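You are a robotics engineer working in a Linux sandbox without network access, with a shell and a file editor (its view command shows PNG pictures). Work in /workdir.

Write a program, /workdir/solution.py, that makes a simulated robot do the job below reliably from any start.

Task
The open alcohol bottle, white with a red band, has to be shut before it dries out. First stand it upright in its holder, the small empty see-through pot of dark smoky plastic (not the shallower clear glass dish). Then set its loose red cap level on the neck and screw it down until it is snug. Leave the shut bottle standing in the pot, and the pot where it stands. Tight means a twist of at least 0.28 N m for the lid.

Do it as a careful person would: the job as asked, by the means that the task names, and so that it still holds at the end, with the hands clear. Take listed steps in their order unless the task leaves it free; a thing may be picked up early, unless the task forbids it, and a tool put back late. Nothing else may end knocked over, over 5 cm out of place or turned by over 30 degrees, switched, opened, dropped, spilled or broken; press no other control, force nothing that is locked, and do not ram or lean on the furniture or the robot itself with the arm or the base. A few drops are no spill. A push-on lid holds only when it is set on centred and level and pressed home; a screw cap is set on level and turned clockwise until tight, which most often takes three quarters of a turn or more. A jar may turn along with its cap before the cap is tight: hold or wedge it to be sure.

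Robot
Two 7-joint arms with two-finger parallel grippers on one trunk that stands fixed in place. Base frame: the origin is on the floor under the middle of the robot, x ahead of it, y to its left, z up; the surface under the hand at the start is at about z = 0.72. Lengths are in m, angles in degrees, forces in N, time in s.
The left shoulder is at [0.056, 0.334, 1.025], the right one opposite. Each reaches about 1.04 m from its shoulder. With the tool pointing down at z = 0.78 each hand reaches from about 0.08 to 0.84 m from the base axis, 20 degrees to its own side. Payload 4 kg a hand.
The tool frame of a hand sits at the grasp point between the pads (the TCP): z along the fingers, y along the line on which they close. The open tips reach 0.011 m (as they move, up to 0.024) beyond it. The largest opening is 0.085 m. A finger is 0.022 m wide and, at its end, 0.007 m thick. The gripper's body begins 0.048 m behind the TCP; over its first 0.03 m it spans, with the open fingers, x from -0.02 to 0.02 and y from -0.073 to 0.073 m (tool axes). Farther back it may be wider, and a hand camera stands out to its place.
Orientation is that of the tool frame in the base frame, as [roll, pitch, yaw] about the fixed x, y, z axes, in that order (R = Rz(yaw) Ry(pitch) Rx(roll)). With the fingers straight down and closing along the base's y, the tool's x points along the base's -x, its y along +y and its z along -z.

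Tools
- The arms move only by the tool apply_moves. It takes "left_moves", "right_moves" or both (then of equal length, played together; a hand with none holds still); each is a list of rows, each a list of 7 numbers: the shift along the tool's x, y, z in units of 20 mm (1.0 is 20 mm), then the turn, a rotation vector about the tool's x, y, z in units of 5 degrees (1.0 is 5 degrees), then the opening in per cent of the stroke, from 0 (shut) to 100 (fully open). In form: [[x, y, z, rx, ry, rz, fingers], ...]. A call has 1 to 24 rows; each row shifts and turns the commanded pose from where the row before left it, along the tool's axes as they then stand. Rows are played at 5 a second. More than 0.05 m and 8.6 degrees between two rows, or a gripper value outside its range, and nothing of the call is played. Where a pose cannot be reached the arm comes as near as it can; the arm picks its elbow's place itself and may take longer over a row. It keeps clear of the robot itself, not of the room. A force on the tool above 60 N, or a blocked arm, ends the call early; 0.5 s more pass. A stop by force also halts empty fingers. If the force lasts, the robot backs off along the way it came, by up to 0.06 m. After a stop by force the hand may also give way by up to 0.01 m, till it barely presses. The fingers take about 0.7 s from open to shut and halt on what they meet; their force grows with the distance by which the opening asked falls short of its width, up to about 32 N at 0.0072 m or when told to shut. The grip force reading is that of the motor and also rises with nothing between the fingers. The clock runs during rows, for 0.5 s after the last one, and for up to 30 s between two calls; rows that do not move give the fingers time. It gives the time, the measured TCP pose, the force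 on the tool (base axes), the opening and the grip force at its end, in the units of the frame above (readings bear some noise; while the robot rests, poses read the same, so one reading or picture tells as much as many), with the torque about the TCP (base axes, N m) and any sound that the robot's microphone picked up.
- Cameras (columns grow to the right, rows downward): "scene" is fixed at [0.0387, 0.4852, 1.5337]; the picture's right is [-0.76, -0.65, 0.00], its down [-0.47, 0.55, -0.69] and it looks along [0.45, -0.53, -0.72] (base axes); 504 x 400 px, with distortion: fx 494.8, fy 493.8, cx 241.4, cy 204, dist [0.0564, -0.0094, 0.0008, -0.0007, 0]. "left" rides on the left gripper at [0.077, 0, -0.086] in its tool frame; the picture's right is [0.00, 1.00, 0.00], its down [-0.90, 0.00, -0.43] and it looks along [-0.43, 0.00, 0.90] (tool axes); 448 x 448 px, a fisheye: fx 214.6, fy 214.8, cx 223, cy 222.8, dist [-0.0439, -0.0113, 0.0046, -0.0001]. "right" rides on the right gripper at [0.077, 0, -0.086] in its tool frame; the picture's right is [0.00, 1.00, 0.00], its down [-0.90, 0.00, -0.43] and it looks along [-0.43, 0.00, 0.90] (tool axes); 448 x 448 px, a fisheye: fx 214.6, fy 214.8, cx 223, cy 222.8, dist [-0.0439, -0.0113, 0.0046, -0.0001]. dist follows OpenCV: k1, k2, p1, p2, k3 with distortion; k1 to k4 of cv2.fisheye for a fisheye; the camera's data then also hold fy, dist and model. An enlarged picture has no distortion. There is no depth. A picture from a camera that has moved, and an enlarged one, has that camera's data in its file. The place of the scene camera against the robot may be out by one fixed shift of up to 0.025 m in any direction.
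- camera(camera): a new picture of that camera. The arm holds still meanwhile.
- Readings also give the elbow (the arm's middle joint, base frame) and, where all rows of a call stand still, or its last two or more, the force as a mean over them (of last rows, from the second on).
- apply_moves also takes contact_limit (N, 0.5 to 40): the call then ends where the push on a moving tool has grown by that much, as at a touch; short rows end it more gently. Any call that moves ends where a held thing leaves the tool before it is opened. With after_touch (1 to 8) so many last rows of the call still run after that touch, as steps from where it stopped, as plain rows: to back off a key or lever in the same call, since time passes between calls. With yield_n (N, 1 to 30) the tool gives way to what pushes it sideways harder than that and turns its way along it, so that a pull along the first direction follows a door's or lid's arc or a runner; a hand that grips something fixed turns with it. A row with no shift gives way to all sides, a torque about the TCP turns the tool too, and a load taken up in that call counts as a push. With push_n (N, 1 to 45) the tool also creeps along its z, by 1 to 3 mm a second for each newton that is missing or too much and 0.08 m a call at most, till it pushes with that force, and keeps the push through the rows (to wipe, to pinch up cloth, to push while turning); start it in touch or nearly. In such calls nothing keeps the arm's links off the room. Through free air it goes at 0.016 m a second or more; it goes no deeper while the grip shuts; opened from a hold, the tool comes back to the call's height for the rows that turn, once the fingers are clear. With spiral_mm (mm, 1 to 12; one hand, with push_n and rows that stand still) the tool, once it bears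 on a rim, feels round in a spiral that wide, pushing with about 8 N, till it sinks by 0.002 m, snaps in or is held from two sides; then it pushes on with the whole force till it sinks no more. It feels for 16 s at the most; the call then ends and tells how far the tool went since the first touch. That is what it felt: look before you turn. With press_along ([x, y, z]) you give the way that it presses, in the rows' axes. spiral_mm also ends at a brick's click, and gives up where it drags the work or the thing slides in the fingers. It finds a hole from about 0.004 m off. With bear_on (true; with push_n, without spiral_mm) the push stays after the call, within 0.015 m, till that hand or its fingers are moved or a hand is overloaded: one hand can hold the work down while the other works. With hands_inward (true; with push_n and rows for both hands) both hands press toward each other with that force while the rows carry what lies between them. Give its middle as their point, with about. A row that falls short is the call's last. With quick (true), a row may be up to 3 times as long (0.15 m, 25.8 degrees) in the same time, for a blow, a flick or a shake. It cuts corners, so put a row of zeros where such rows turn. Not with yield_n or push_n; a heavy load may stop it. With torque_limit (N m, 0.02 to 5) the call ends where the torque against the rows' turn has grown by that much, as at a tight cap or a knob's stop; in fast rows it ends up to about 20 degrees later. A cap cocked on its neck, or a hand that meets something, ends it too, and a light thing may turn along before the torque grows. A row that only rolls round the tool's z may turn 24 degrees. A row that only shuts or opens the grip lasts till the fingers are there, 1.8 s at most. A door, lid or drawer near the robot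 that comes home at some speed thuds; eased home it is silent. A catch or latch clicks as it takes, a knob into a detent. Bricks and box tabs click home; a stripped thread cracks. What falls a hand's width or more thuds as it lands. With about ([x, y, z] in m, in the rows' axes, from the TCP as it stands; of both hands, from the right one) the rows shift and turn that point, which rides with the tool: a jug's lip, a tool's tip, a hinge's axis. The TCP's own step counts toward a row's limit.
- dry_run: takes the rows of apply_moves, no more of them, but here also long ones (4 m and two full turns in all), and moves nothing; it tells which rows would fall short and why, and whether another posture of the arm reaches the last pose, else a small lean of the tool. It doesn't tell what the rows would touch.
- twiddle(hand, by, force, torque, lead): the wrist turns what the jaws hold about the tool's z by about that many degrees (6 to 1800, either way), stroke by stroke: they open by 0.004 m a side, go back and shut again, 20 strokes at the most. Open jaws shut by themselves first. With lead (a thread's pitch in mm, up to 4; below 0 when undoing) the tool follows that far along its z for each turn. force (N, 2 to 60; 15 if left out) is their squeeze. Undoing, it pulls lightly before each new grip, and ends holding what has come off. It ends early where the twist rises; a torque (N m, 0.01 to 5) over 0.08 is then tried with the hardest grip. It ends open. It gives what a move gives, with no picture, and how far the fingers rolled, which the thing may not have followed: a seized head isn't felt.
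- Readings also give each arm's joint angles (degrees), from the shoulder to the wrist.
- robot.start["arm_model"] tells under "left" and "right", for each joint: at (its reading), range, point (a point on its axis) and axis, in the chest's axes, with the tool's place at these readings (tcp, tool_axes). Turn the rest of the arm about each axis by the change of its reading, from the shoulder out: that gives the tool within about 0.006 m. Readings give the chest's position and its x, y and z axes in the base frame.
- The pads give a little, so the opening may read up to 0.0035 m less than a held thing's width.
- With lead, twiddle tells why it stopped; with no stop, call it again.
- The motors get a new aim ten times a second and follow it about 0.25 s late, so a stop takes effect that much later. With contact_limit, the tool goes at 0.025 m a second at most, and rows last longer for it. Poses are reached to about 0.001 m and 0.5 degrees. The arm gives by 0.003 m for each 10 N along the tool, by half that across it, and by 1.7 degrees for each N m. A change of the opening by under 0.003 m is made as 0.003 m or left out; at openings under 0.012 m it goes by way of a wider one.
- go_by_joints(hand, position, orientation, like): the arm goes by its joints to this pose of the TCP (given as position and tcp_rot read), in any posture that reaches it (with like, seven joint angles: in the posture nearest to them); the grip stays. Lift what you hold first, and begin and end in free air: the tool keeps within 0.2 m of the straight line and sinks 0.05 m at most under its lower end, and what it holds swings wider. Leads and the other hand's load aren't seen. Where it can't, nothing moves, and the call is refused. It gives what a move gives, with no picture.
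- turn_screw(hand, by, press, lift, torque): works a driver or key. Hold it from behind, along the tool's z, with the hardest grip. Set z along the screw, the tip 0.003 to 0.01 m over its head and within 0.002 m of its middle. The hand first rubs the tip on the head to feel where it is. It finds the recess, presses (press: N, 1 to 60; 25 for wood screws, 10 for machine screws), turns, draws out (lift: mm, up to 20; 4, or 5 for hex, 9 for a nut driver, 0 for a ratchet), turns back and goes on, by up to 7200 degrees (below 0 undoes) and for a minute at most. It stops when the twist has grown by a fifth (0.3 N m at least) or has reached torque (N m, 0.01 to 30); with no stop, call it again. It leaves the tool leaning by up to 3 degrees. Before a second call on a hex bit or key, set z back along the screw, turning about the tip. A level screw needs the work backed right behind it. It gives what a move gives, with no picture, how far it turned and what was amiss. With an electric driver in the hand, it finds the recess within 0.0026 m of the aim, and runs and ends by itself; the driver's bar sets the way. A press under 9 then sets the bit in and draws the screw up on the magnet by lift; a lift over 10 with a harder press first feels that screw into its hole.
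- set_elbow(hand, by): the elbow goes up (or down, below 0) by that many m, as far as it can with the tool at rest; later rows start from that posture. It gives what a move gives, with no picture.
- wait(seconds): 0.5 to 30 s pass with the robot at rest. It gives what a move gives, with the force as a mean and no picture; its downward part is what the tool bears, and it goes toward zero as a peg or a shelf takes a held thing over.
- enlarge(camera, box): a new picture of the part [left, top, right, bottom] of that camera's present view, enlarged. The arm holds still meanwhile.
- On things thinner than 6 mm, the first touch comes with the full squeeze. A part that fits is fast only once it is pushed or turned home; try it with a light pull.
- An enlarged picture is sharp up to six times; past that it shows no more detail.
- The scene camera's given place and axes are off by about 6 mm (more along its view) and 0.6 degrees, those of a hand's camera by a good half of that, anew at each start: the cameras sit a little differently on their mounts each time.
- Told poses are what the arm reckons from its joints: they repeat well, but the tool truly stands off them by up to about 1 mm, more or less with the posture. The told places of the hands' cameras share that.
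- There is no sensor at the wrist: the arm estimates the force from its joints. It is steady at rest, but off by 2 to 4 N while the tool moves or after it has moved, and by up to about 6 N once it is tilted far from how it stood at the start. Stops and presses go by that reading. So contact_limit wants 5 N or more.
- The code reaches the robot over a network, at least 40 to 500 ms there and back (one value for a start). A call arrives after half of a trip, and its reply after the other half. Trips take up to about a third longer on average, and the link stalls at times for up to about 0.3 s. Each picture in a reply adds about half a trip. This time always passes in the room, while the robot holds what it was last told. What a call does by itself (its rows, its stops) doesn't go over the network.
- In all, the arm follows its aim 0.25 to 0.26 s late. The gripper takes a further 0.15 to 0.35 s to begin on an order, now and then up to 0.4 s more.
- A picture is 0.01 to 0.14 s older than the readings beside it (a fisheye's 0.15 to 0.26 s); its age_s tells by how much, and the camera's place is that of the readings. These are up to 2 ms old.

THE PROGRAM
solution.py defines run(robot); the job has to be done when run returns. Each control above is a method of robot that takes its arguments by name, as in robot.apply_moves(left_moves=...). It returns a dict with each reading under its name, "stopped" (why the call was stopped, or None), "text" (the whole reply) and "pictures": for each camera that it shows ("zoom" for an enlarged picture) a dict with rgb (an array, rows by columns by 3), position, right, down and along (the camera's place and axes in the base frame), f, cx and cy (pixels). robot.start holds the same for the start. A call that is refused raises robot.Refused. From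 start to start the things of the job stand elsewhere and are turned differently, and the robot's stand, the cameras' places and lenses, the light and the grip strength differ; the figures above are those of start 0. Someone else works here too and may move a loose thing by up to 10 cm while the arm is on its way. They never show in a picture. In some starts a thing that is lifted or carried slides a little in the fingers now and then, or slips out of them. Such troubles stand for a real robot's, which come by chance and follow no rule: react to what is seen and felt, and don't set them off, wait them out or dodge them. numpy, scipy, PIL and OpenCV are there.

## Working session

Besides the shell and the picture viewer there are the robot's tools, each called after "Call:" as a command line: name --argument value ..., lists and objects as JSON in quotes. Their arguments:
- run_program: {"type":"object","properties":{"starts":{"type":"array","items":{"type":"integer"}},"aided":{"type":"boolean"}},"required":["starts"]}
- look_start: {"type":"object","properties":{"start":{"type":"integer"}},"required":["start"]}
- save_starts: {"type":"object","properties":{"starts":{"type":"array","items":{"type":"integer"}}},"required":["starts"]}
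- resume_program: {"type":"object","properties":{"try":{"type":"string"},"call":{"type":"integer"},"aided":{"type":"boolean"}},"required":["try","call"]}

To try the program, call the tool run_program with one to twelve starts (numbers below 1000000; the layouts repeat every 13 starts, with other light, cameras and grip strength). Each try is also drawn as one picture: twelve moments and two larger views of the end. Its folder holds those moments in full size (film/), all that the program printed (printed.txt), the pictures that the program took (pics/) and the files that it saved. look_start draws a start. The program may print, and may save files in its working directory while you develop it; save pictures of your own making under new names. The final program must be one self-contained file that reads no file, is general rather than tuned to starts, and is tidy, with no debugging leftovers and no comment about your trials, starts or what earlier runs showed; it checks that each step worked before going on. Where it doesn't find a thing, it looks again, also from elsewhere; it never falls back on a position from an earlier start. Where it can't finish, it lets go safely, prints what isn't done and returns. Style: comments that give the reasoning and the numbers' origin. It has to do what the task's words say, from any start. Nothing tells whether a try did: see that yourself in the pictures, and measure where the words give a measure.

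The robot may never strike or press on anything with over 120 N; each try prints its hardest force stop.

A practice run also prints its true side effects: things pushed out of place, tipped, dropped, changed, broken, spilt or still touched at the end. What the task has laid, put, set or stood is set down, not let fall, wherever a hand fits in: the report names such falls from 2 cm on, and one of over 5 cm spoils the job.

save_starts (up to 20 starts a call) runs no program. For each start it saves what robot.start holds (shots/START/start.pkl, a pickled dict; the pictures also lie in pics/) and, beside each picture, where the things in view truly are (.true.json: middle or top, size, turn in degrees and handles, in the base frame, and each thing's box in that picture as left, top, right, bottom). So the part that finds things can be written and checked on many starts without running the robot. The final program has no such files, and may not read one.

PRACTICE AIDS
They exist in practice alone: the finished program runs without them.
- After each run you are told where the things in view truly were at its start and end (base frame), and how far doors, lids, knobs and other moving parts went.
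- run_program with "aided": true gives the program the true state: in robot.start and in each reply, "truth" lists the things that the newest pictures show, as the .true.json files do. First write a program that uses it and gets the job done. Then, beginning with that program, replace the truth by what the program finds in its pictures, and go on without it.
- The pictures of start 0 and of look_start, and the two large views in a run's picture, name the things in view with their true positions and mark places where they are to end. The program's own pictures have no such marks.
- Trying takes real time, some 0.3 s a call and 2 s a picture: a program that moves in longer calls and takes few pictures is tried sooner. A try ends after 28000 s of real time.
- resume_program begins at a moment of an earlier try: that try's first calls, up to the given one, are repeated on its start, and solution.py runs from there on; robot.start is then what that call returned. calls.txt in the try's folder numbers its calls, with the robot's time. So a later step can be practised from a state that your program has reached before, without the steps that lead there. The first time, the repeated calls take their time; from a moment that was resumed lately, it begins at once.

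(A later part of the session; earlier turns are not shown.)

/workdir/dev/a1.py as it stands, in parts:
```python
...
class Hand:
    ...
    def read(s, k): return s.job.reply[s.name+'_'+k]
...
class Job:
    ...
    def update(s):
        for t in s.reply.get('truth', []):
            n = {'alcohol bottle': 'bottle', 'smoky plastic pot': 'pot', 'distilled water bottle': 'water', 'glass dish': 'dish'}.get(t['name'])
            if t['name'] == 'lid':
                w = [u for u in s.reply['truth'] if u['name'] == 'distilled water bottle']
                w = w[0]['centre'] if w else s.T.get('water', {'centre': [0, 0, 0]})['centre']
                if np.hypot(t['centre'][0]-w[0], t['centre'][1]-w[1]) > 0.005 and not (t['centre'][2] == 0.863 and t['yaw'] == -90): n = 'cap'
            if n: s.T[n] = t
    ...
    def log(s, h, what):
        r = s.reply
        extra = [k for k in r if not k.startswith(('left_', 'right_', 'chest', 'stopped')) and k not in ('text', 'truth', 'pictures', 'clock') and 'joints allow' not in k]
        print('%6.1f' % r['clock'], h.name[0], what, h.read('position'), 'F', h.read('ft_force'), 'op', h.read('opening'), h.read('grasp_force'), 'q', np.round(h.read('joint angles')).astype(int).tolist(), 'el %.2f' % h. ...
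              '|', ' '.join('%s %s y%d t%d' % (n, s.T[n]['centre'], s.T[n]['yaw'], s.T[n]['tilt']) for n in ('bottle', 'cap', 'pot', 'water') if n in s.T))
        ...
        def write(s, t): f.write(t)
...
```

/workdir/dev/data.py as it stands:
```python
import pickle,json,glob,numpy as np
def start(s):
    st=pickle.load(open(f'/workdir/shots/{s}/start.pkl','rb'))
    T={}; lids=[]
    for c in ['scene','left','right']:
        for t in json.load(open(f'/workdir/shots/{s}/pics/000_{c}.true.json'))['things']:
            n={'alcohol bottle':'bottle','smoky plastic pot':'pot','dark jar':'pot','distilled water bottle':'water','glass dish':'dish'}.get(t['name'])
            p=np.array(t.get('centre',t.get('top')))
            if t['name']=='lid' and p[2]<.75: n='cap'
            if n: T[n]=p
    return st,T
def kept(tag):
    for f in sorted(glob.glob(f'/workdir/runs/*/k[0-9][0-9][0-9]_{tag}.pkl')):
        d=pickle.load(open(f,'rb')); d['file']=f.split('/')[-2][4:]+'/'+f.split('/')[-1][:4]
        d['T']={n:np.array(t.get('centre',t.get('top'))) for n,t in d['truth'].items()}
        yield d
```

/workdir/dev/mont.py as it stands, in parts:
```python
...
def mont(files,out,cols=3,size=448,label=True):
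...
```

View /workdir/view/m.png

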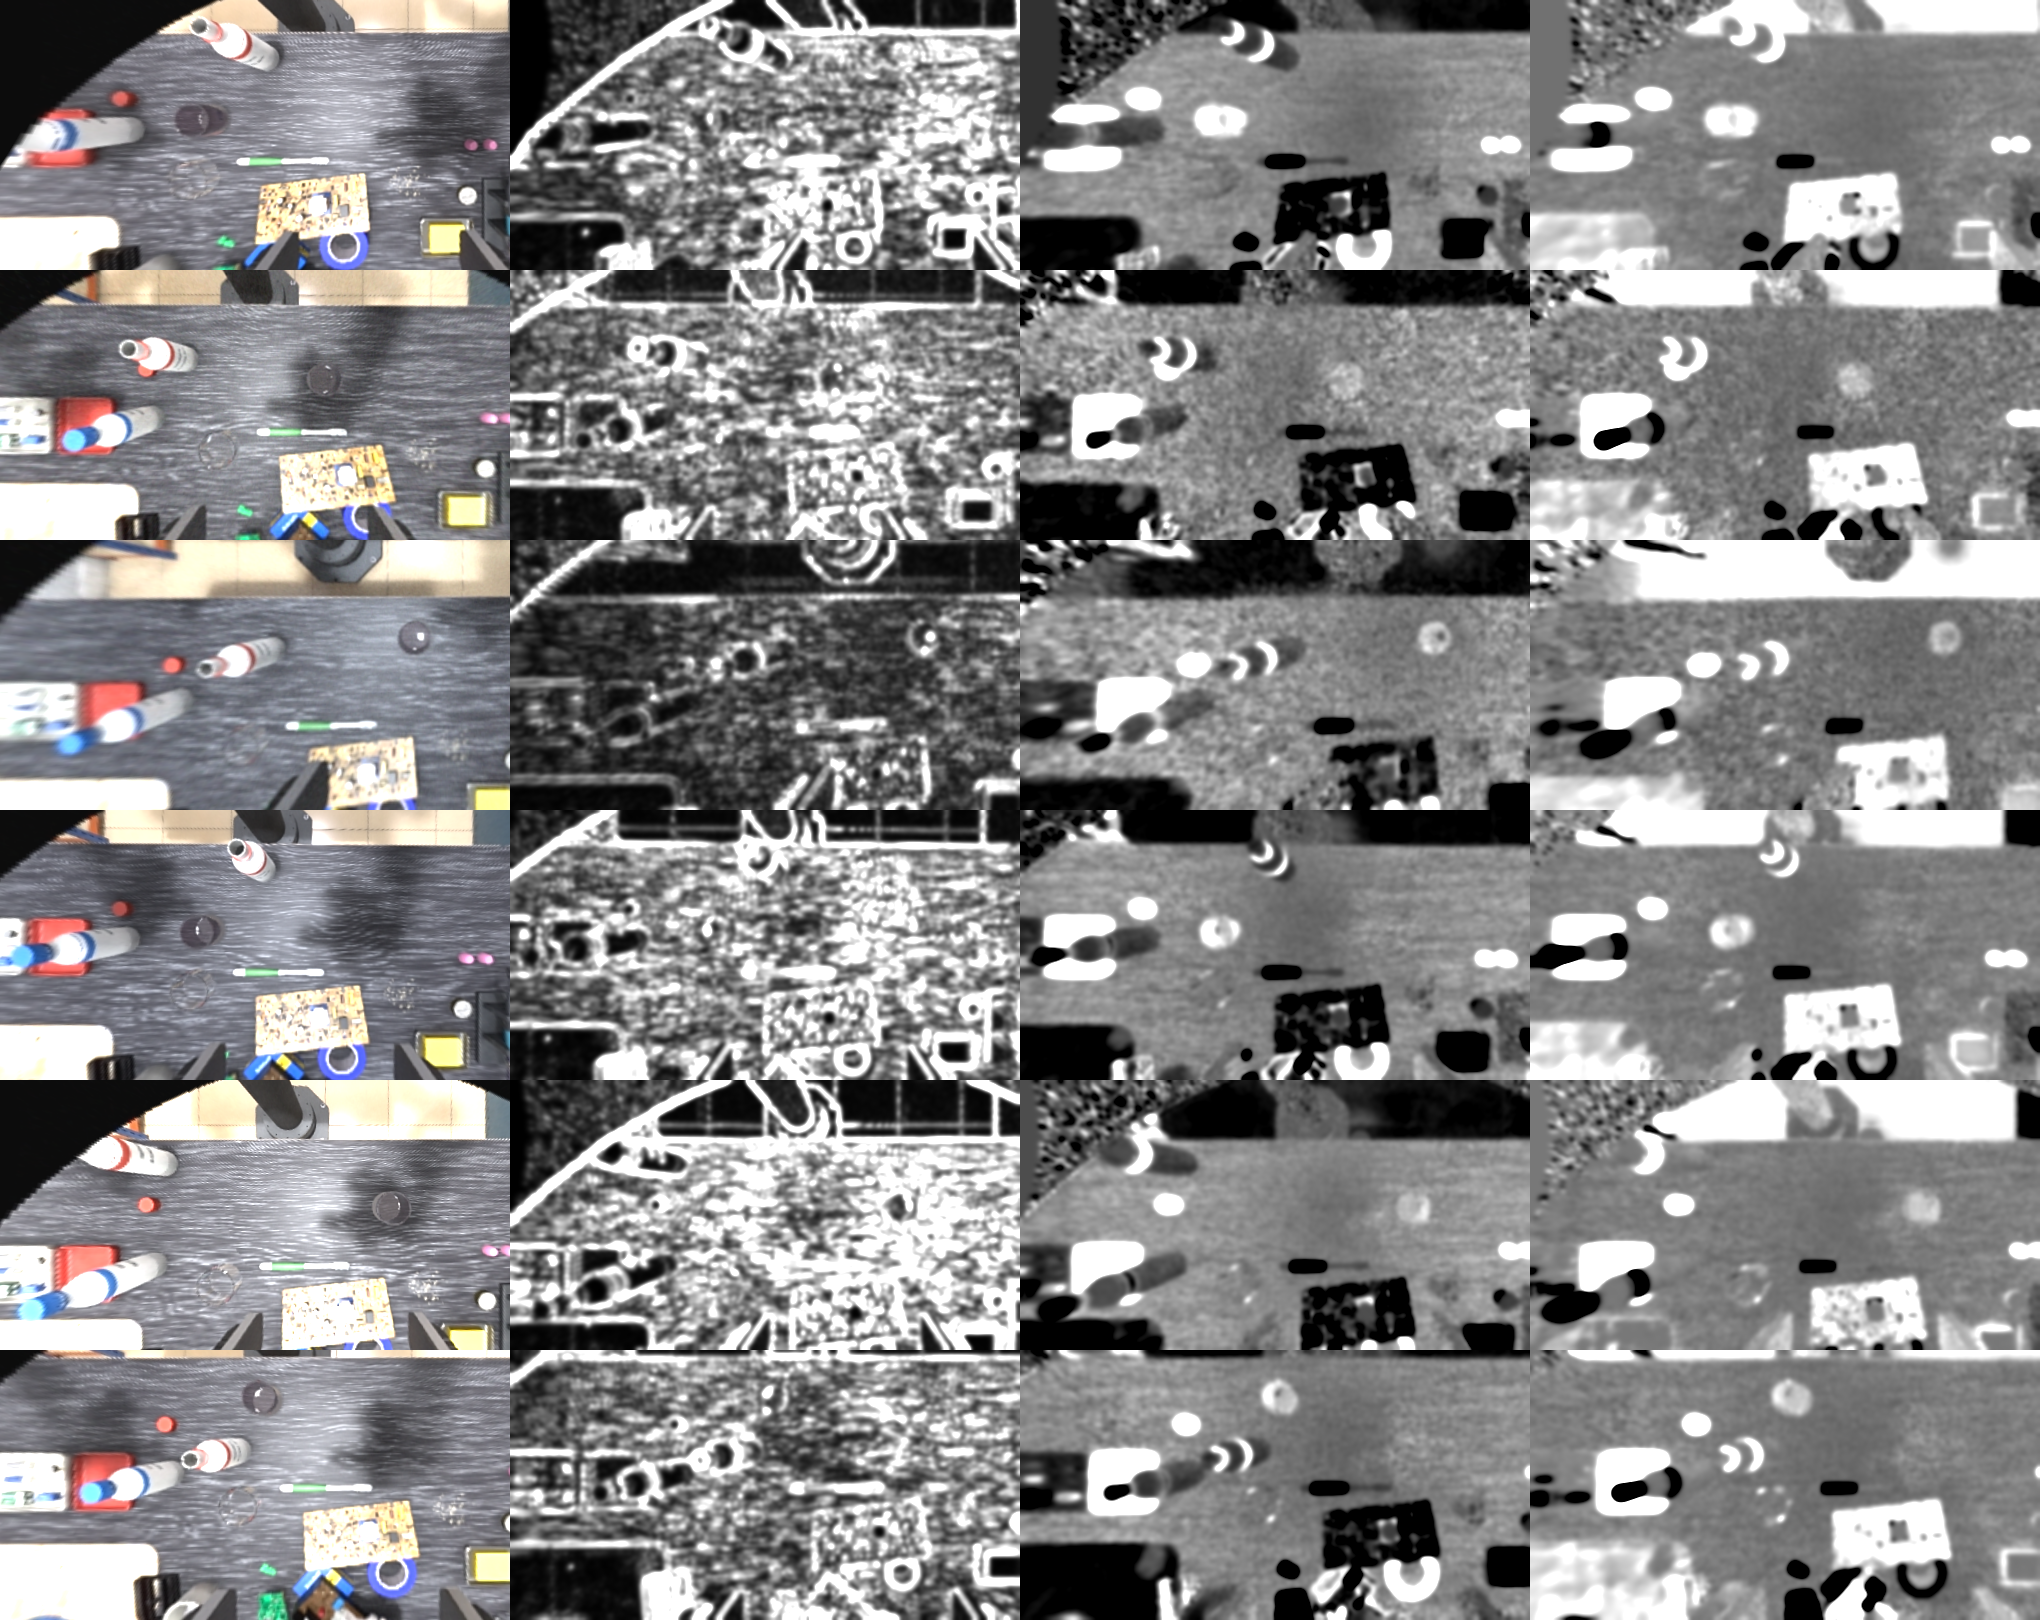

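```bash
cd /workdir; cat > dev/see.py <<'E'
import cv2
import numpy as np
from scipy.spatial.transform import Rotation

TABLE = 0.72
UP = np.array([0.0, 0.0, 1.0])
BODY_R, BAND, CAP_R, CAP_H, POT_R, POT_H = 0.026, (0.082, 0.092), 0.015, 0.016, 0.032, 0.05


def at(p, z):
    return np.array([p[0], p[1], z], float)


def unit(v):
    return v / np.maximum(np.linalg.norm(v, axis=-1, keepdims=True), 1e-12)


def project(pic, points):
    """Pixels (..., 2) of base-frame points; far outside the picture for those behind the camera."""
    rel = points - pic['position']
    x, y, z = rel @ pic['right'], rel @ pic['down'], rel @ pic['along']
    d = pic.get('dist')
    if pic.get('model') == 'fisheye':
        r = np.maximum(np.hypot(x, y), 1e-9)
        t = np.arctan2(r, z)
        k = t * np.polyval([d[3], d[2], d[1], d[0], 1], t * t) / r
    else:
        k = 1 / np.maximum(z, 1e-6)
        if d is not None:
            k = k * np.polyval([d[1], d[0], 1], np.minimum((x * x + y * y) * k * k, 1))
    uv = np.stack([pic['f'] * x * k + pic['cx'], pic.get('fy', pic['f']) * y * k + pic['cy']], -1)
    return np.where((z > 0)[..., None], uv, -1e3)


def sample(pic, image, points, outside=0.0):
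    """Values of an image at a two-dimensional array of base-frame points."""
    uv = np.clip(project(pic, points), -1e3, 1e4).astype(np.float32)
    return cv2.remap(image, uv, None, cv2.INTER_LINEAR, borderValue=(outside,) * 3)


GRID = np.stack(np.meshgrid(np.arange(0.26, 0.76, 0.004), np.arange(-0.42, 0.62, 0.004), [TABLE], indexing='ij'), -1)[:, :, 0]


def colour_maps(pic):
    rgb = pic['rgb'].astype(np.float32)
    bench = sample(pic, rgb, GRID[10:80]).reshape(-1, 3)
    bench = bench[bench.min(1) > 20] + 8
    if len(bench) < 200:
        bench = np.full((1, 3), 90.0)
    r, g, b = np.moveaxis(rgb, 2, 0)
    light = rgb.min(2) / np.median(bench)
    soft = cv2.GaussianBlur(rgb, (0, 0), 1.5) + 8
    warm, cool = (np.log(soft[..., c] / soft[..., 1]) - np.median(np.log(bench[:, c] / bench[:, 1])) for c in (0, 2))
    ramp = lambda v, lo, hi: np.clip((v - lo) / (hi - lo), 0, 1).astype(np.float32)
    return {'red': ramp((r - np.maximum(g, b)) / (r + 20), 0.1, 0.35),
            'blue': ramp((b - r) / (b + 20), 0.25, 0.5),
            'white': ramp(light, 0.7, 1.3) * ramp(np.ptp(rgb, axis=2) / (rgb.max(2) + 20), 0.35, 0.2),
            'smoky': ramp(warm, 0.01, 0.04) * ramp(warm, 0.25, 0.18) * ramp(np.abs(cool), 0.1, 0.06) * ramp(light, 1.6, 1.2)}


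def arc(radius, heights, degrees):
    return [(radius * np.cos(a), radius * np.sin(a), z) for z in heights for a in np.radians(degrees)]


def template(name):
    front, around, behind = (-50, -25, 0, 25, 50), range(0, 360, 45), (90, 135, 180, 225, 270)
    if name in ('bottle', 'water'):
        colour = 'red' if name == 'bottle' else 'blue'
        return [(colour, 1, arc(BODY_R, (0.085, 0.089), front)), ('white', 1, arc(BODY_R, (0.058, 0.072), front)),
                ('white', 1, arc(0.02, (0.112,), front))]
    colour, r, h = ('red', CAP_R, CAP_H) if name == 'cap' else ('smoky', POT_R, POT_H)
    inside = arc(0.75 * r, (h,), behind) + arc(0.75 * r, (0,), front) + arc(0.4 * r, (h / 2,), around)
    return [(colour, 1, inside), (colour, 0, arc(1.4 * r, (h,), behind) + arc(1.4 * r, (0,), (-90, -45, 0, 45, 90)))]


def score_map(pic, name):
    maps = pic.setdefault('maps', None) or colour_maps(pic)
    pic['maps'] = maps
    toward = unit((pic['position'] - GRID) * [1, 1, 0])
    across = np.cross(UP, toward)
    score = 1.0
    for colour, wanted, points in template(name):
        share = np.mean([sample(pic, maps[colour], GRID + u * toward + v * across + z * UP) for u, v, z in points], 0)
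        score = score * (share if wanted else (1 - share) ** 2)
    return score
E
cat > dev/p2.py <<'E'
import sys,time; sys.path.insert(0,'dev')
from data import *; from see import *
t=time.time()
for s in range(20):
    st,T=start(s); line='%2d'%s
    for n in ('bottle','water','cap','pot'):
        line+=' |'+n[0]
        for c in ('left','right','scene'):
            m=score_map(st['pictures'][c],n); d=np.linalg.norm((GRID-T[n])[...,:2],axis=2)
            near=np.where(d<.03,m,0); line+=' %2d/%2d(%2d)'%(near.max()*99,np.where(d>.04,m,0).max()*99,d.ravel()[near.argmax()]*1e3 if near.max()>.3 else 0)
    print(line)
print(time.time()-t)
E
python3 dev/p2.py
```

```text
 0 |b 96/33( 8) 96/16(13) 77/12(18) |w 58/15(10) 11/18( 0) 84/28(26) |c 90/62( 7) 98/46( 4) 97/42(27) |p 99/46( 5) 98/55(11) 97/64(24)
 1 |b 68/17( 9) 70/37( 1) 13/11( 0) |w 17/10( 0)  9/27( 0) 15/ 6( 0) |c 78/33( 6) 29/39( 0) 97/69(19) |p 84/42( 3) 97/57( 6) 84/34(16)
 2 |b 94/27(10) 38/17( 6) 10/ 9( 0) |w 75/42(11) 30/37( 5) 14/ 6( 0) |c 98/43(11) 98/31( 2) 20/35( 0) |p 89/38( 4) 94/51( 1) 90/45(10)
 3 |b 81/24( 2) 80/19( 6) 56/18(19) |w 71/13( 4) 23/26( 0) 28/25( 0) |c 76/61( 5) 78/32( 7) 95/30(21) |p 82/50( 5) 95/49( 8) 88/45(17)
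 4 |b 84/28( 4) 88/19( 5) 14/12( 0) |w 83/16(10) 10/25( 0)  1/15( 0) |c 93/55( 9) 91/32( 4) 97/29(10) |p 78/48( 8) 98/49( 6) 85/33( 0)
 5 |b 94/32( 8) 11/15( 0) 13/19( 0) |w 72/25( 9) 31/26( 2)  7/10( 0) |c 99/44( 8) 77/31( 4) 90/33( 7) |p 98/55( 4) 96/55(13) 96/39( 8)
 6 |b 46/34( 9) 69/14( 4)  7/10( 0) |w 41/15(13)  7/29( 0)  4/23( 0) |c 81/32( 8) 96/33( 5) 98/31(17) |p 81/62(10) 98/51( 2) 88/53(18)
 7 |b 95/31(11) 67/22( 7) 19/14( 0) |w 83/35(12) 50/20( 3)  2/ 6( 0) |c 93/45(10) 68/32(10) 98/22(22) |p 84/46( 5) 96/54( 8) 95/54(22)
 8 |b 77/15( 9) 68/24( 7) 60/ 8(23) |w 63/16(15)  9/22( 0) 55/30(25) |c 96/54(10) 42/48( 8) 98/32(26) |p 93/57( 8) 97/53( 6) 89/49(20)
 9 |b 85/27( 5) 64/28( 5) 18/ 6( 0) |w 71/31( 7) 70/39( 4)  6/ 4( 0) |c 98/31( 4) 36/32( 3) 85/25(12) |p 87/62( 8) 91/53( 6) 92/42( 6)
10 |b 60/28( 4) 79/21( 5) 57/ 7(20) |w 33/15( 7) 58/31( 4)  0/31( 0) |c 91/34( 2) 98/42( 2) 97/30(18) |p 73/41( 4) 98/70( 7) 97/50(21)
11 |b 79/29( 1) 96/23( 5)  7/14( 0) |w 59/39( 5) 31/38( 5) 20/ 7( 0) |c 99/31( 2) 97/37( 2) 41/54(14) |p 82/53( 4) 93/44( 6) 83/45(17)
12 |b 81/31( 7) 65/22( 4) 13/ 4( 0) |w 81/45( 7) 56/25( 6)  8/ 6( 0) |c 97/44( 2) 96/30( 6)  0/45( 0) |p 88/64( 7) 98/48( 3) 91/41(17)
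13 |b 55/34( 3) 88/24( 1) 13/16( 0) |w 80/22( 6) 16/23( 0) 12/25( 0) |c 97/68( 4) 99/32( 1) 98/50(24) |p 95/59( 9) 82/56( 1) 92/48(23)
14 |b 59/47( 3) 88/24( 9) 22/12( 0) |w 56/14( 4) 20/29( 0) 21/ 5( 0) |c 96/36( 2) 60/39(10) 87/35(14) |p 73/41( 7) 97/46(14) 86/43( 7)
15 |b 87/26( 9) 45/14( 1) 29/14( 0) |w 34/36( 7)  5/34( 0)  3/34( 0) |c 92/35( 6) 99/31( 2) 98/32(18) |p 88/51( 4) 93/48( 2) 85/48(16)
16 |b 69/16( 2) 37/22( 2) 12/19( 0) |w 55/12( 4) 10/27( 0)  4/ 7( 0) |c 23/33( 0) 53/31( 0) 92/74( 5) |p 82/53( 5) 95/51( 3) 71/41(15)
17 |b 42/11( 4) 88/36( 5)  7/ 8( 0) |w 53/15( 8)  7/24( 0)  7/17( 0) |c 97/36( 7) 50/33( 8) 96/40( 8) |p 84/43( 8) 97/53( 6) 84/40(13)
18 |b 85/26( 4) 22/21( 0) 55/ 6( 8) |w 91/24( 5) 44/22( 5) 58/25(12) |c 95/58( 1) 55/30( 4) 90/46( 8) |p 89/56( 5) 97/64( 0) 90/70(12)
19 |b 91/28( 4) 86/24( 2) 16/23( 0) |w 77/16( 0) 15/25( 0)  7/ 2( 0) |c 87/65( 5) 99/34( 0) 99/47(12) |p 94/57( 6) 97/45( 2) 86/45(11)
9.425851583480835
```

```bash
cd /workdir; cat >> dev/see.py <<'E'


G = dict(b0=.082, b1=.092, cr=.014, cz=.128, ca=.001, nr=.012, nz=.129, kr=.015, kh=.016, ka=.001, kb=.001)
PROFILE = ((0.0, 0.102, 0.124, 0.148), (0.0255, 0.0255, 0.0115, 0.0115))


def outline(name, eye):
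    """Edges of the red parts as seen from eye (the thing's frame): points, and normals that lead out of the red."""
    a = np.radians(np.arange(0, 360, 5.0))
    radial, tangent = np.stack([np.cos(a), np.sin(a), 0 * a], 1), np.stack([-np.sin(a), np.cos(a), 0 * a], 1)
    points, normals, tags = [], [], []

    def ring(radius, z, way, rounding=None, tag=''):
        p = radius * radial + z * UP
        ray = unit(p - eye)
        n = unit(np.cross(tangent, ray))
        n *= np.sign(n[:, 2:]) * way
        out = (n * radial).sum(1)
        keep = (radial * ray).sum(1) < -0.25 if rounding is None else (out > 0) | ((radial * ray).sum(1) < 0)
        points.append((p + (rounding or 0) * n)[keep])
        normals.append(n[keep]); tags.extend([tag] * keep.sum())

    if name == 'cap':
        ring(G['kr'] - G['ka'], G['kh'] - G['ka'], 1, G['ka'], 'top')
        ring(G['kr'] - G['kb'], G['kb'], -1, G['kb'], 'bot')
        if eye[2] > G['kh'] - G['ka']:
            k = (normals[0] * points[0])[:, :2].sum(1) > 0
            points[0], normals[0] = points[0][k], normals[0][k]; tags[:len(k)] = ['top'] * k.sum()
        if eye[2] < G['kb']:
            k = (normals[1] * points[1])[:, :2].sum(1) > 0
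            points[1], normals[1] = points[1][k], normals[1][k]; tags[len(points[0]):] = ['bot'] * k.sum()
        spread = np.arccos(min(CAP_R / np.hypot(*eye[:2]), 1))
        for b in np.arctan2(eye[1], eye[0]) + np.array([spread, -spread]):
            n = np.array([np.cos(b), np.sin(b), 0])
            points.append(G['kr'] * n + np.linspace(0.002, CAP_H - 0.002, 12)[:, None] * UP)
            normals.append(np.tile(n, (12, 1))); tags.extend(['side'] * 12)
        return np.vstack(points), np.vstack(normals), np.array(tags)
    ring(BODY_R, G['b0'], -1, tag='b0')
    ring(BODY_R, G['b1'], 1, tag='b1')
    ring(G['nr'], G['nz'], 1, tag='neck')
    for way in (-1, 1):
        ring(G['cr'], G['cz'], way, G['ca'], 'col%d' % way)
    p, n, tags = np.vstack(points), np.vstack(normals), np.array(tags)
    path = p[:, None] + unit(eye - p)[:, None] * np.arange(0.002, 0.06, 0.002)[:, None]
    seen = ~(np.hypot(path[..., 0], path[..., 1]) < np.interp(path[..., 2], *PROFILE, right=0)).any(1)
    seen &= (tags != 'col1') | ((n * p)[:, :2].sum(1) > 0)
    return p[seen], n[seen], tags[seen]


def find_edges(pic, image, points, normals, reach):
    """Per point: how far along its normal the image falls most steeply, and by how much."""
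    steps = np.arange(-24, 25) * reach / 16
    line = sample(pic, image, points[:, None] + steps[:, None] * normals[:, None], np.nan)
    inside = np.isfinite(line).all(1)
    k = np.arange(-8, 9)
    kernel = -k * np.exp(-k * k / 24)
    fall = np.nan_to_num(np.lib.stride_tricks.sliding_window_view(line, 17, 1)) @ kernel / kernel[:8].sum()
    i = fall[:, 1:-1].argmax(1) + 1
    lo, mid, hi = (fall[np.arange(len(i)), i + j] for j in (-1, 0, 1))
    offset = (i - 16 + np.clip((hi - lo) / np.maximum(2 * (2 * mid - lo - hi), 1e-6), -0.5, 0.5)) * reach / 16
    return offset, mid * (mid >= np.maximum(lo, hi)), inside


def fit(pic, name, foot, height_sd=0.004, lean_sd=0.0001, reaches=(8, 6, 4, 3, 2, 1.5, 1, 1), full=False):
    rgb = pic['rgb'].astype(np.float32)
    image = rgb[..., 0] - (rgb[..., 1] + rgb[..., 2]) / 2
    state, prior = np.zeros(5), np.diag(1 / np.array([0.02, 0.02, height_sd, lean_sd, lean_sd]) ** 2)
    pivot = UP * (CAP_H / 2 if name == 'cap' else 0.11)
    for reach in np.array(reaches) * 1e-3:
        R = Rotation.from_rotvec([*state[3:], 0]).as_matrix()
        centre = foot + pivot + state[:3]
        p, n, tags = outline(name, R.T @ (pic['position'] - centre) + pivot)
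        p, n = (p - pivot) @ R.T, n @ R.T
        offset, fall, inside = find_edges(pic, image, centre + p, n, reach)
        found = inside & (fall > 10)
        J = np.hstack([n, np.cross(p, n)[:, :2]])
        step = np.zeros(5)
        for spread in reach * np.array([1, 0.5, 0.25, 0.15]):
            w = found / (1 + ((offset - J @ step) / spread) ** 2) ** 2 / (0.5 * reach) ** 2
            step = np.linalg.solve(J.T @ (w[:, None] * J) + prior, J.T @ (w * offset) - prior @ state)
        state += step
    res = offset - J @ step
    good = found & (np.abs(res) < 0.0004)
    axis = Rotation.from_rotvec([*state[3:], 0]).apply(UP)
    out = foot + pivot + state[:3] - axis * pivot[2], axis, good.sum() / max(inside.sum(), 30)
    return out + (dict(P=centre + p, n=n, res=res, found=found, good=good, tags=tags, off=offset, J=J, fall=fall),) if full else out
E
cat > dev/p3.py <<'E'
import sys; sys.path.insert(0,'dev')
from data import *; from see import *; from mont import mont
def draw(pic,*infos):
    im=cv2.resize(np.ascontiguousarray(pic['rgb'][...,::-1]),None,fx=1,fy=1)
    for I in infos:
        for uv,g,f in zip(project(pic,I['P']+I['n']*(I['off']-I['res'])[:,None]),I['good'],I['found']):
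            if np.abs(uv).max()<900: cv2.circle(im,tuple(np.round(uv*16).astype(int).tolist()),20,(0,255,0) if g else (0,255,255) if f else (255,0,0),-1,cv2.LINE_AA,4)
    return im
if __name__=='__main__':
  ims=[]
  for tag,names in (('bottle_z',['bottle']),('gripped_z',['bottle']),('neck_z',['bottle']),('cap_z',['cap']),('capheld_z',['bottle','cap']),('capon_z',['cap']),('side_z',['bottle','cap']),('holding_z',['bottle','cap'])):
    for i,d in enumerate(kept(tag)):
        o=[]
        for n in names:
            foot=d['T'][n]-UP*(.074 if n=='bottle' else .008)
            p,ax,q,I=fit(d['pic'],n,foot,full=True); o.append(I)
            if i<3: print(tag,d['file'],n,np.round(d['tool'][1].T@(p-foot)*1e3,1),'q %.2f'%q,' '.join('%s %.2f'%(t,1e3*np.median(I['res'][(I['tags']==t)&I['found']])) for t in sorted(set(I['tags'][I['found']]))))
        if i==2: ims.append(draw(d['pic'],*o))
  mont(ims,'view/m.png',4,448)
E
python3 dev/p3.py
```

```text
bottle_z start0/k006 bottle [ 2.   0.8 -6.7] q 0.89 b0 0.10 b1 0.50 col-1 0.00 col1 0.11 neck 0.02
bottle_z start2/k006 bottle [ 5.6 -1.9 -3.3] q 0.83 b0 -0.04 b1 0.72 col-1 0.05 col1 0.12 neck 0.02
bottle_z start1/k006 bottle [-1.6  1.7  2. ] q 0.82 b0 -0.06 b1 0.65 col-1 0.05 col1 0.25 neck 0.01
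gripped_z start0/k008 bottle [ 0.7  1.2 -5.8] q 0.80 b0 0.81 b1 0.03 col-1 0.11 col1 0.01 neck 0.08
gripped_z start2/k008 bottle [ 4.4 -1.5 -1.8] q 0.49 b0 0.02 b1 0.93 col-1 0.02 col1 0.05
gripped_z start1/k008 bottle [-2.5  1.6  1.2] q 0.41 b0 0.01 b1 0.83 col-1 0.02 col1 0.42 neck 0.23
neck_z start0/k012 bottle [ 2.1  1.5 -5.9] q 0.92 b1 0.41 col-1 0.03 col1 0.16 neck 0.03
neck_z start2/k012 bottle [ 6.8 -2.9 -2.9] q 0.93 b1 0.66 col-1 0.02 col1 0.03 neck 0.02
neck_z start1/k012 bottle [-1.8  1.7  1.9] q 0.82 b0 -0.08 b1 0.69 col-1 0.07 col1 0.27 neck 0.02
cap_z start0/k015 cap [ 2.7  1.3 -4. ] q 1.00 bot -0.01 side 0.11 top -0.02
cap_z start2/k015 cap [ 7.  -2.3  0.2] q 1.00 bot -0.01 side 0.14 top -0.03
cap_z start1/k015 cap [-0.8  1.9  3.2] q 1.00 bot -0.02 side 0.11 top -0.04
capheld_z start0/k019 bottle [ 1.8  1.6 -6.6] q 0.99 col-1 0.02 col1 0.12 neck 0.02
capheld_z start0/k019 cap [ 3.   0.9 -3.8] q 0.79 bot 0.01 side -0.09 top 0.02
capheld_z start2/k019 bottle [ 7.4 -2.2 -2.7] q 0.97 col-1 0.02 col1 0.03 neck 0.04
capheld_z start2/k019 cap [ 7.7 -2.6  0. ] q 0.64 bot 0.01 side -0.57 top -0.05
capheld_z start1/k019 bottle [-0.8  1.6  0.6] q 0.97 col-1 -0.02 col1 0.01 neck -0.02
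capheld_z start1/k019 cap [-0.2  0.7  3.1] q 0.64 bot -0.00 side -0.51 top -0.01
capon_z start0/k021 cap [ 3.3  0.3 -3.8] q 0.84 bot -0.03 side 0.14 top -0.01
capon_z start0/k023 cap [ 1.5 -0.3 -3.9] q 0.86 bot -0.02 side 0.13 top -0.01
capon_z start2/k021 cap [ 9.1 -2.4 -0.1] q 0.82 bot -0.06 side 0.09 top -0.03
side_z start0/k025 bottle [6.6 1.8 0.2] q 0.69 b0 0.01 b1 0.82 col-1 0.01 col1 -0.13 neck 0.03
side_z start0/k025 cap [ 4.   1.8 -1.8] q 0.99 bot 0.01 side -0.00 top 0.01
side_z start2/k025 bottle [ 3.4 -2.1 -2. ] q 0.63 b0 0.03 b1 0.80 col-1 0.01 col1 0.09 neck -0.06
side_z start2/k025 cap [ 0.8 -2.4 -4.3] q 0.99 bot 0.00 side 0.01 top 0.00
side_z start1/k025 bottle [ 1.4  1.  -3. ] q 0.69 b0 0.05 b1 0.77 col-1 -0.02 col1 -0.05 neck -0.07
side_z start1/k025 cap [-1.1  0.8 -4.6] q 1.00 bot 0.06 side -0.05 top 0.12
holding_z start0/k027 bottle [ 6.1  2.2 -0.2] q 0.88 col-1 0.04 col1 0.02 neck 0.13
holding_z start0/k027 cap [ 3.7  2.1 -2.5] q 0.99 bot -0.01 side 0.01 top 0.01
holding_z start2/k027 bottle [ 3.4 -1.5 -2.9] q 0.73 col-1 0.03 col1 0.04 neck -0.70
holding_z start2/k027 cap [-0.  -1.5 -4.8] q 1.00 bot -0.01 side 0.01 top -0.00
holding_z start1/k027 bottle [ 1.4  1.3 -3.9] q 0.92 col-1 0.04 col1 -0.01 neck 0.06
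holding_z start1/k027 cap [-1.   1.2 -5.5] q 1.00 bot 0.03 side -0.03 top 0.06
```

View /workdir/view/m.png

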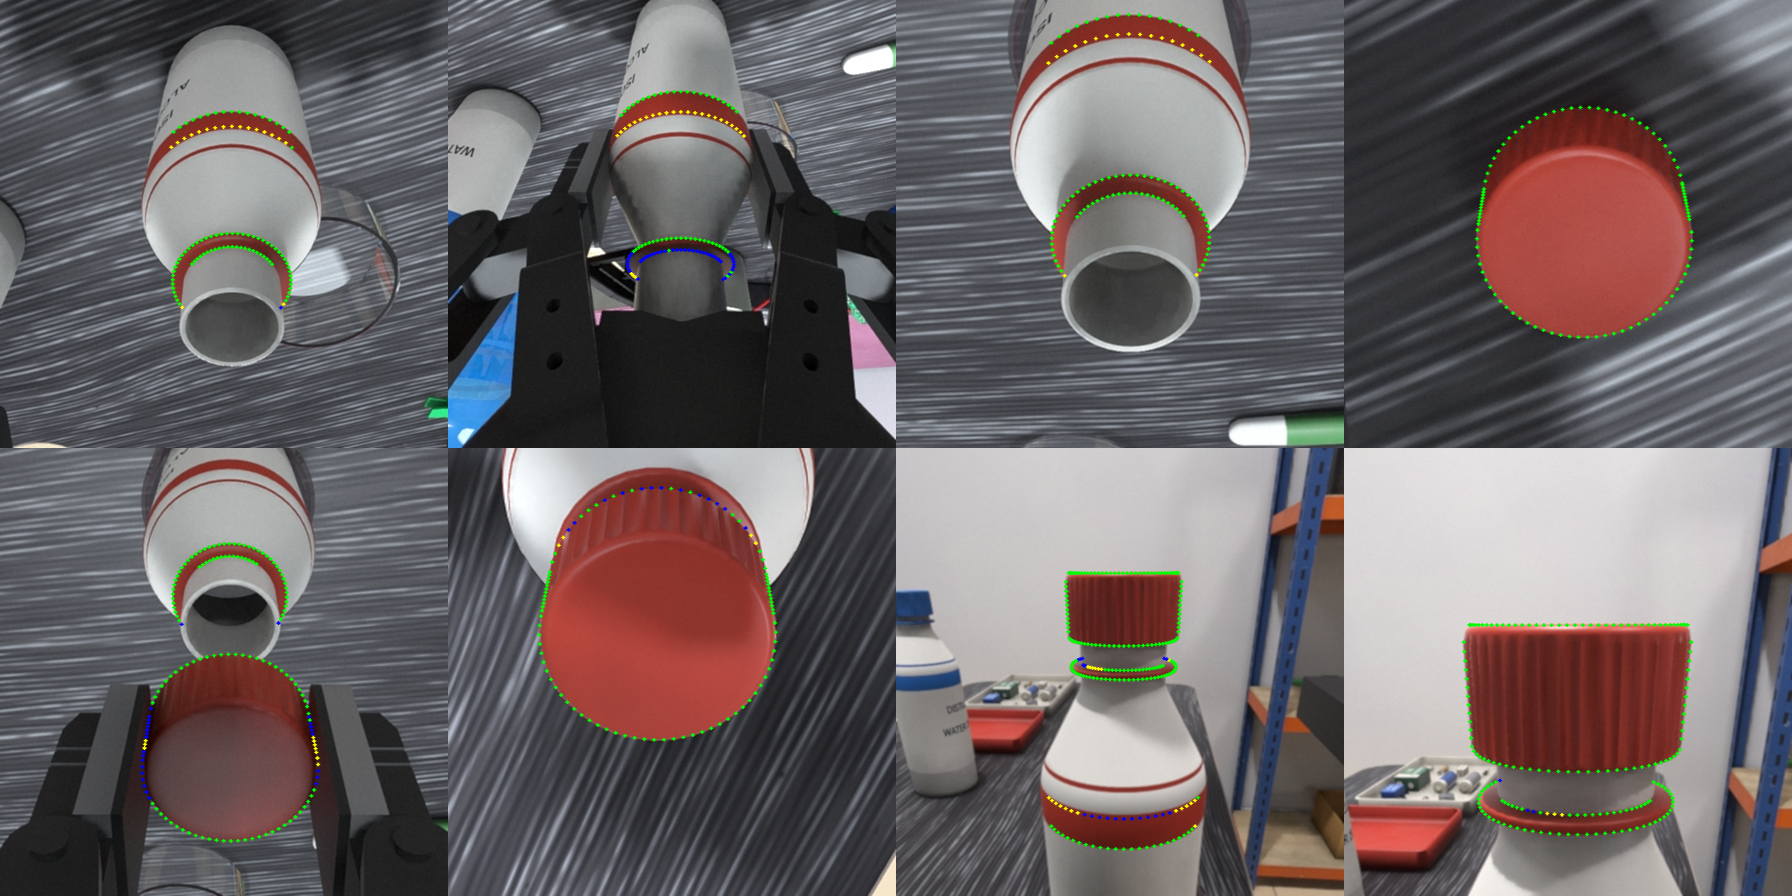

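```bash
cd /workdir; cat > dev/p4.py <<'E'
import sys; sys.path.insert(0,'dev')
from data import *; from see import *; import see
from scipy.optimize import least_squares
G.update(b1=.0932,cr=.0137)
obs=[]
for tag,names in (('bottle_z',['bottle']),('neck_z',['bottle']),('cap_z',['cap']),('capheld_z',['bottle']),('side_z',['bottle','cap']),('holding_z',['bottle','cap']),('tight_z',['bottle','cap'])):
    for d in kept(tag):
        for n in names:
            foot=d['T'][n]-UP*(.074 if n=='bottle' else .008)
            p,ax,q=fit(d['pic'],n,foot,lean_sd=.05 if tag in('holding_z','tight_z') and 0 else 1e-4)
            obs.append(dict(tag=tag,n=n,d=d,foot=foot,p=p,run=d['file'].split('/')[0]))
keys=['b0','b1','cr','cz','ca','nr','nz','kr','kh','ka','kb']
def f(x,show=False):
    G.update(zip(keys,x*1e-3)); r=[]; by={}
    for o in obs:
        p,ax,q,I=fit(o['d']['pic'],o['n'],o['p'],height_sd=.02,reaches=(1.5,1,1),full=True)
        o['e']=(p-o['foot'])*1e3; o['t']=o['d']['tool'][1].T@o['e']; o['fit']=p; o['q']=q
        for t in (('b0','b1','col-1','col1','neck') if o['n']=='bottle' else ('top','bot','side')):
            m=(I['tags']==t)&I['found']; w=m/(1+(I['res']/2e-4)**2)**2
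            r.append((w@I['res'])/(w.sum()+3)*1e3/.05)
        by[o['run'],o['tag'],o['n']]=o
    A=[];B=[]
    for (run,tag,n),o in by.items():
        if n=='cap' and (run,tag,'bottle') in by:
            dd=o['d']['tool'][1].T@(o['fit']-by[run,tag,'bottle']['fit'])*1e3
            dw=(o['fit']-by[run,tag,'bottle']['fit'])*1e3
            r+=list(dw[:2]/.3); A.append((run,tag,np.round([dd[1],dd[2]+dd[0]*0.0,dw[2]],2).tolist(),np.round(np.hypot(*dw[:2]),2)))
            if tag=='side_z': r.append((dw[2]-138.5)/.3)
        if tag in('bottle_z','neck_z','capheld_z') and (run,'cap_z','cap') in by:
            dd=o['t']-by[run,'cap_z','cap']['t']; r.append(dd[2]/.7); B.append(dd)
    r+=[(x[7]-15)/.05,(x[8]-16)/.05]
    if show:
        for a in A: print(a)
        print(np.mean(B,0),np.std(B,0))
    return np.array(r)
x=np.array([G[k] for k in keys])*1e3
for it in range(4):
    r=f(x); J=np.stack([(f(x+.1*e)-r)/.1 for e in np.eye(len(x))],1); w=1/(1+(r/2)**2)
    x=x-np.linalg.solve(J.T@(w[:,None]*J)+np.eye(len(x))*2,J.T@(w*r)); print(np.sqrt(np.mean(r**2)),dict(zip(keys,np.round(x,2).tolist())))
f(x,True)
E
time python3 dev/p4.py
```

```text
2.8641447683710854 {'b0': 82.39, 'b1': 93.64, 'cr': 13.76, 'cz': 128.15, 'ca': 1.0, 'nr': 11.94, 'nz': 129.19, 'kr': 15.07, 'kh': 16.07, 'ka': 2.55, 'kb': 0.64}
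2.193842507373202 {'b0': 82.71, 'b1': 93.97, 'cr': 13.83, 'cz': 128.32, 'ca': 0.97, 'nr': 11.81, 'nz': 129.38, 'kr': 15.09, 'kh': 16.08, 'ka': 2.82, 'kb': 0.43}
1.863396573355403 {'b0': 83.09, 'b1': 94.31, 'cr': 13.86, 'cz': 128.45, 'ca': 0.94, 'nr': 11.8, 'nz': 129.53, 'kr': 15.07, 'kh': 16.06, 'ka': 3.4, 'kb': 0.28}
1.6298190688784973 {'b0': 83.34, 'b1': 94.52, 'cr': 13.92, 'cz': 128.5, 'ca': 0.9, 'nr': 11.83, 'nz': 129.62, 'kr': 15.07, 'kh': 16.03, 'ka': 4.1, 'kb': -0.07}
('start0', 'side_z', [-0.28, -7.09, 136.01], np.float64(0.23))
('start2', 'side_z', [0.47, -7.84, 136.15], np.float64(0.73))
('start1', 'side_z', [-0.36, -6.05, 135.94], np.float64(0.84))
('start11', 'side_z', [0.03, -7.42, 136.03], np.float64(0.33))
('start4', 'side_z', [0.02, -7.36, 136.01], np.float64(0.72))
('start7', 'side_z', [0.56, -7.48, 136.12], np.float64(0.62))
('start9', 'side_z', [0.24, -7.09, 135.99], np.float64(0.46))
('start0', 'holding_z', [-0.18, -7.83, 136.2], np.float64(0.71))
('start2', 'holding_z', [-0.0, -7.73, 136.25], np.float64(0.6))
('start1', 'holding_z', [-0.18, -6.67, 136.01], np.float64(0.21))
('start11', 'holding_z', [-0.07, -7.22, 136.02], np.float64(0.13))
('start4', 'holding_z', [0.03, -7.93, 136.46], np.float64(1.03))
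('start7', 'holding_z', [0.43, -8.68, 136.42], np.float64(1.55))
('start9', 'holding_z', [0.16, -6.7, 135.91], np.float64(0.18))
('start0', 'tight_z', [-0.16, -7.7, 133.39], np.float64(0.72))
('start2', 'tight_z', [0.06, -6.61, 132.99], np.float64(0.13))
('start1', 'tight_z', [-0.18, -6.31, 132.96], np.float64(0.41))
('start11', 'tight_z', [-0.12, -6.38, 132.76], np.float64(0.8))
('start4', 'tight_z', [0.0, -7.29, 133.13], np.float64(0.55))
('start7', 'tight_z', [0.01, -7.25, 133.08], np.float64(0.51))
('start9', 'tight_z', [0.21, -7.39, 133.25], np.float64(0.65))
[ 0.5151122  -0.0279131  -1.32138253] [0.88345059 0.5030566  1.26676931]
real	0m10.944s
user	0m11.026s
sys	0m0.084s
```

```bash
cd /workdir; python3 - <<'E'
s=open('dev/p4.py').read()
s=s.replace("G.update(b1=.0932,cr=.0137)","G.update(b0=.0855,b1=.0967,cr=.0138,cz=.1308,nz=.1318,nr=.0119,ka=.0012,kb=.0007)")
s=s.replace("keys=['b0','b1','cr','cz','ca','nr','nz','kr','kh','ka','kb']","""
for ka,kb,kr in [(a,b,c) for a in (.8,1.2,1.6) for b in (.3,.7,1.1) for c in (15.,)]+[(1.2,.7,14.9),(1.2,.7,15.1),(1.2,.7,15.2)]:
    G.update(ka=ka*1e-3,kb=kb*1e-3,kr=kr*1e-3); e={}
    for o in obs:
        if o['n']=='cap':
            p,ax,q,I=fit(o['d']['pic'],'cap',o['p'],height_sd=.02,lean_sd=.02,reaches=(1.5,1,1),full=True)
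            e.setdefault(o['tag'],[]).append(np.mean(np.minimum(np.abs(I['res'][I['found']]),2e-4))*1e3)
    print(ka,kb,kr,{k:round(float(np.mean(v)),3) for k,v in e.items()})
G.update(ka=.0012,kb=.0007,kr=.015)
keys=['b0','b1','cr','cz','ca','nr','nz']""").replace("    r+=[(x[7]-15)/.05,(x[8]-16)/.05]\n","").replace("(('b0','b1','col-1','col1','neck') if o['n']=='bottle' else ('top','bot','side'))","(('b0','b1','col-1','col1','neck') if o['n']=='bottle' else ())").replace("range(4)","range(7)").replace("np.eye(len(x))*2","np.eye(len(x))*.5")
s=s.replace("np.round([dd[1],dd[2]+dd[0]*0.0,dw[2]],2).tolist(),np.round(np.hypot(*dw[:2]),2)","np.round([dd[1],dw[:2]@unit(o['d']['tool'][1][:2,2]),dw[2]],2).tolist()").replace("for a in A: print(a)","print(A)")
s=s.replace("o['fit']=p;","o['fit']=p; o['p']=p if show is None else o['p'];").replace("r=f(x); J=","f(x,None); r=f(x); J=")
open('dev/p4.py','w').write(s)
E
time python3 dev/p4.py
```

```text
0.8 0.3 15.0 {'cap_z': 0.072, 'side_z': 0.062, 'holding_z': 0.072, 'tight_z': 0.066}
0.8 0.7 15.0 {'cap_z': 0.068, 'side_z': 0.049, 'holding_z': 0.051, 'tight_z': 0.046}
0.8 1.1 15.0 {'cap_z': 0.062, 'side_z': 0.041, 'holding_z': 0.037, 'tight_z': 0.034}
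1.2 0.3 15.0 {'cap_z': 0.065, 'side_z': 0.058, 'holding_z': 0.062, 'tight_z': 0.058}
1.2 0.7 15.0 {'cap_z': 0.06, 'side_z': 0.045, 'holding_z': 0.041, 'tight_z': 0.038}
1.2 1.1 15.0 {'cap_z': 0.056, 'side_z': 0.036, 'holding_z': 0.031, 'tight_z': 0.028}
1.6 0.3 15.0 {'cap_z': 0.058, 'side_z': 0.053, 'holding_z': 0.057, 'tight_z': 0.052}
1.6 0.7 15.0 {'cap_z': 0.054, 'side_z': 0.041, 'holding_z': 0.039, 'tight_z': 0.034}
1.6 1.1 15.0 {'cap_z': 0.054, 'side_z': 0.038, 'holding_z': 0.036, 'tight_z': 0.027}
1.2 0.7 14.9 {'cap_z': 0.061, 'side_z': 0.055, 'holding_z': 0.054, 'tight_z': 0.049}
1.2 0.7 15.1 {'cap_z': 0.059, 'side_z': 0.045, 'holding_z': 0.038, 'tight_z': 0.034}
1.2 0.7 15.2 {'cap_z': 0.058, 'side_z': 0.055, 'holding_z': 0.049, 'tight_z': 0.037}
1.399489798036447 {'b0': 85.84, 'b1': 97.01, 'cr': 14.03, 'cz': 130.88, 'ca': 0.82, 'nr': 11.88, 'nz': 132.03}
1.1640200516363692 {'b0': 86.05, 'b1': 97.19, 'cr': 14.05, 'cz': 130.95, 'ca': 0.8, 'nr': 11.89, 'nz': 132.14}
1.132512661871466 {'b0': 86.22, 'b1': 97.33, 'cr': 14.04, 'cz': 131.07, 'ca': 0.83, 'nr': 11.89, 'nz': 132.23}
1.0952445772116148 {'b0': 86.35, 'b1': 97.44, 'cr': 14.07, 'cz': 131.14, 'ca': 0.8, 'nr': 11.92, 'nz': 132.32}
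1.0932074946890937 {'b0': 86.42, 'b1': 97.5, 'cr': 14.05, 'cz': 131.22, 'ca': 0.84, 'nr': 11.92, 'nz': 132.37}
1.0783433099144495 {'b0': 86.5, 'b1': 97.58, 'cr': 14.1, 'cz': 131.27, 'ca': 0.8, 'nr': 11.95, 'nz': 132.46}
1.0950432817688796 {'b0': 86.57, 'b1': 97.65, 'cr': 14.08, 'cz': 131.34, 'ca': 0.83, 'nr': 11.95, 'nz': 132.51}
[('start0', 'side_z', [-0.28, 0.25, 138.62]), ('start2', 'side_z', [0.45, -0.04, 138.65]), ('start1', 'side_z', [-0.34, 0.78, 138.64]), ('start11', 'side_z', [0.06, 0.16, 138.62]), ('start4', 'side_z', [-0.01, -0.26, 138.64]), ('start7', 'side_z', [0.54, -0.09, 138.74]), ('start9', 'side_z', [0.26, -0.26, 138.65]), ('start0', 'holding_z', [-0.18, -1.08, 138.89]), ('start2', 'holding_z', [-0.01, -0.95, 138.86]), ('start1', 'holding_z', [-0.2, -0.63, 138.91]), ('start11', 'holding_z', [-0.07, -0.32, 138.7]), ('start4', 'holding_z', [0.03, -1.3, 138.9]), ('start7', 'holding_z', [0.4, -1.65, 139.0]), ('start9', 'holding_z', [0.16, -0.81, 138.83]), ('start0', 'tight_z', [-0.14, -1.13, 135.97]), ('start2', 'tight_z', [0.06, -1.13, 136.0]), ('start1', 'tight_z', [-0.21, -0.34, 135.81]), ('start11', 'tight_z', [-0.13, -0.14, 135.7]), ('start4', 'tight_z', [-0.05, -1.96, 136.22]), ('start7', 'tight_z', [0.02, -1.34, 135.96]), ('start9', 'tight_z', [0.22, -1.37, 136.08])]
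[ 0.99023315 -0.01576953 -1.06670216] [0.63495146 0.50418419 0.72631196]
real	0m16.742s
user	0m16.653s
sys	0m0.058s
```

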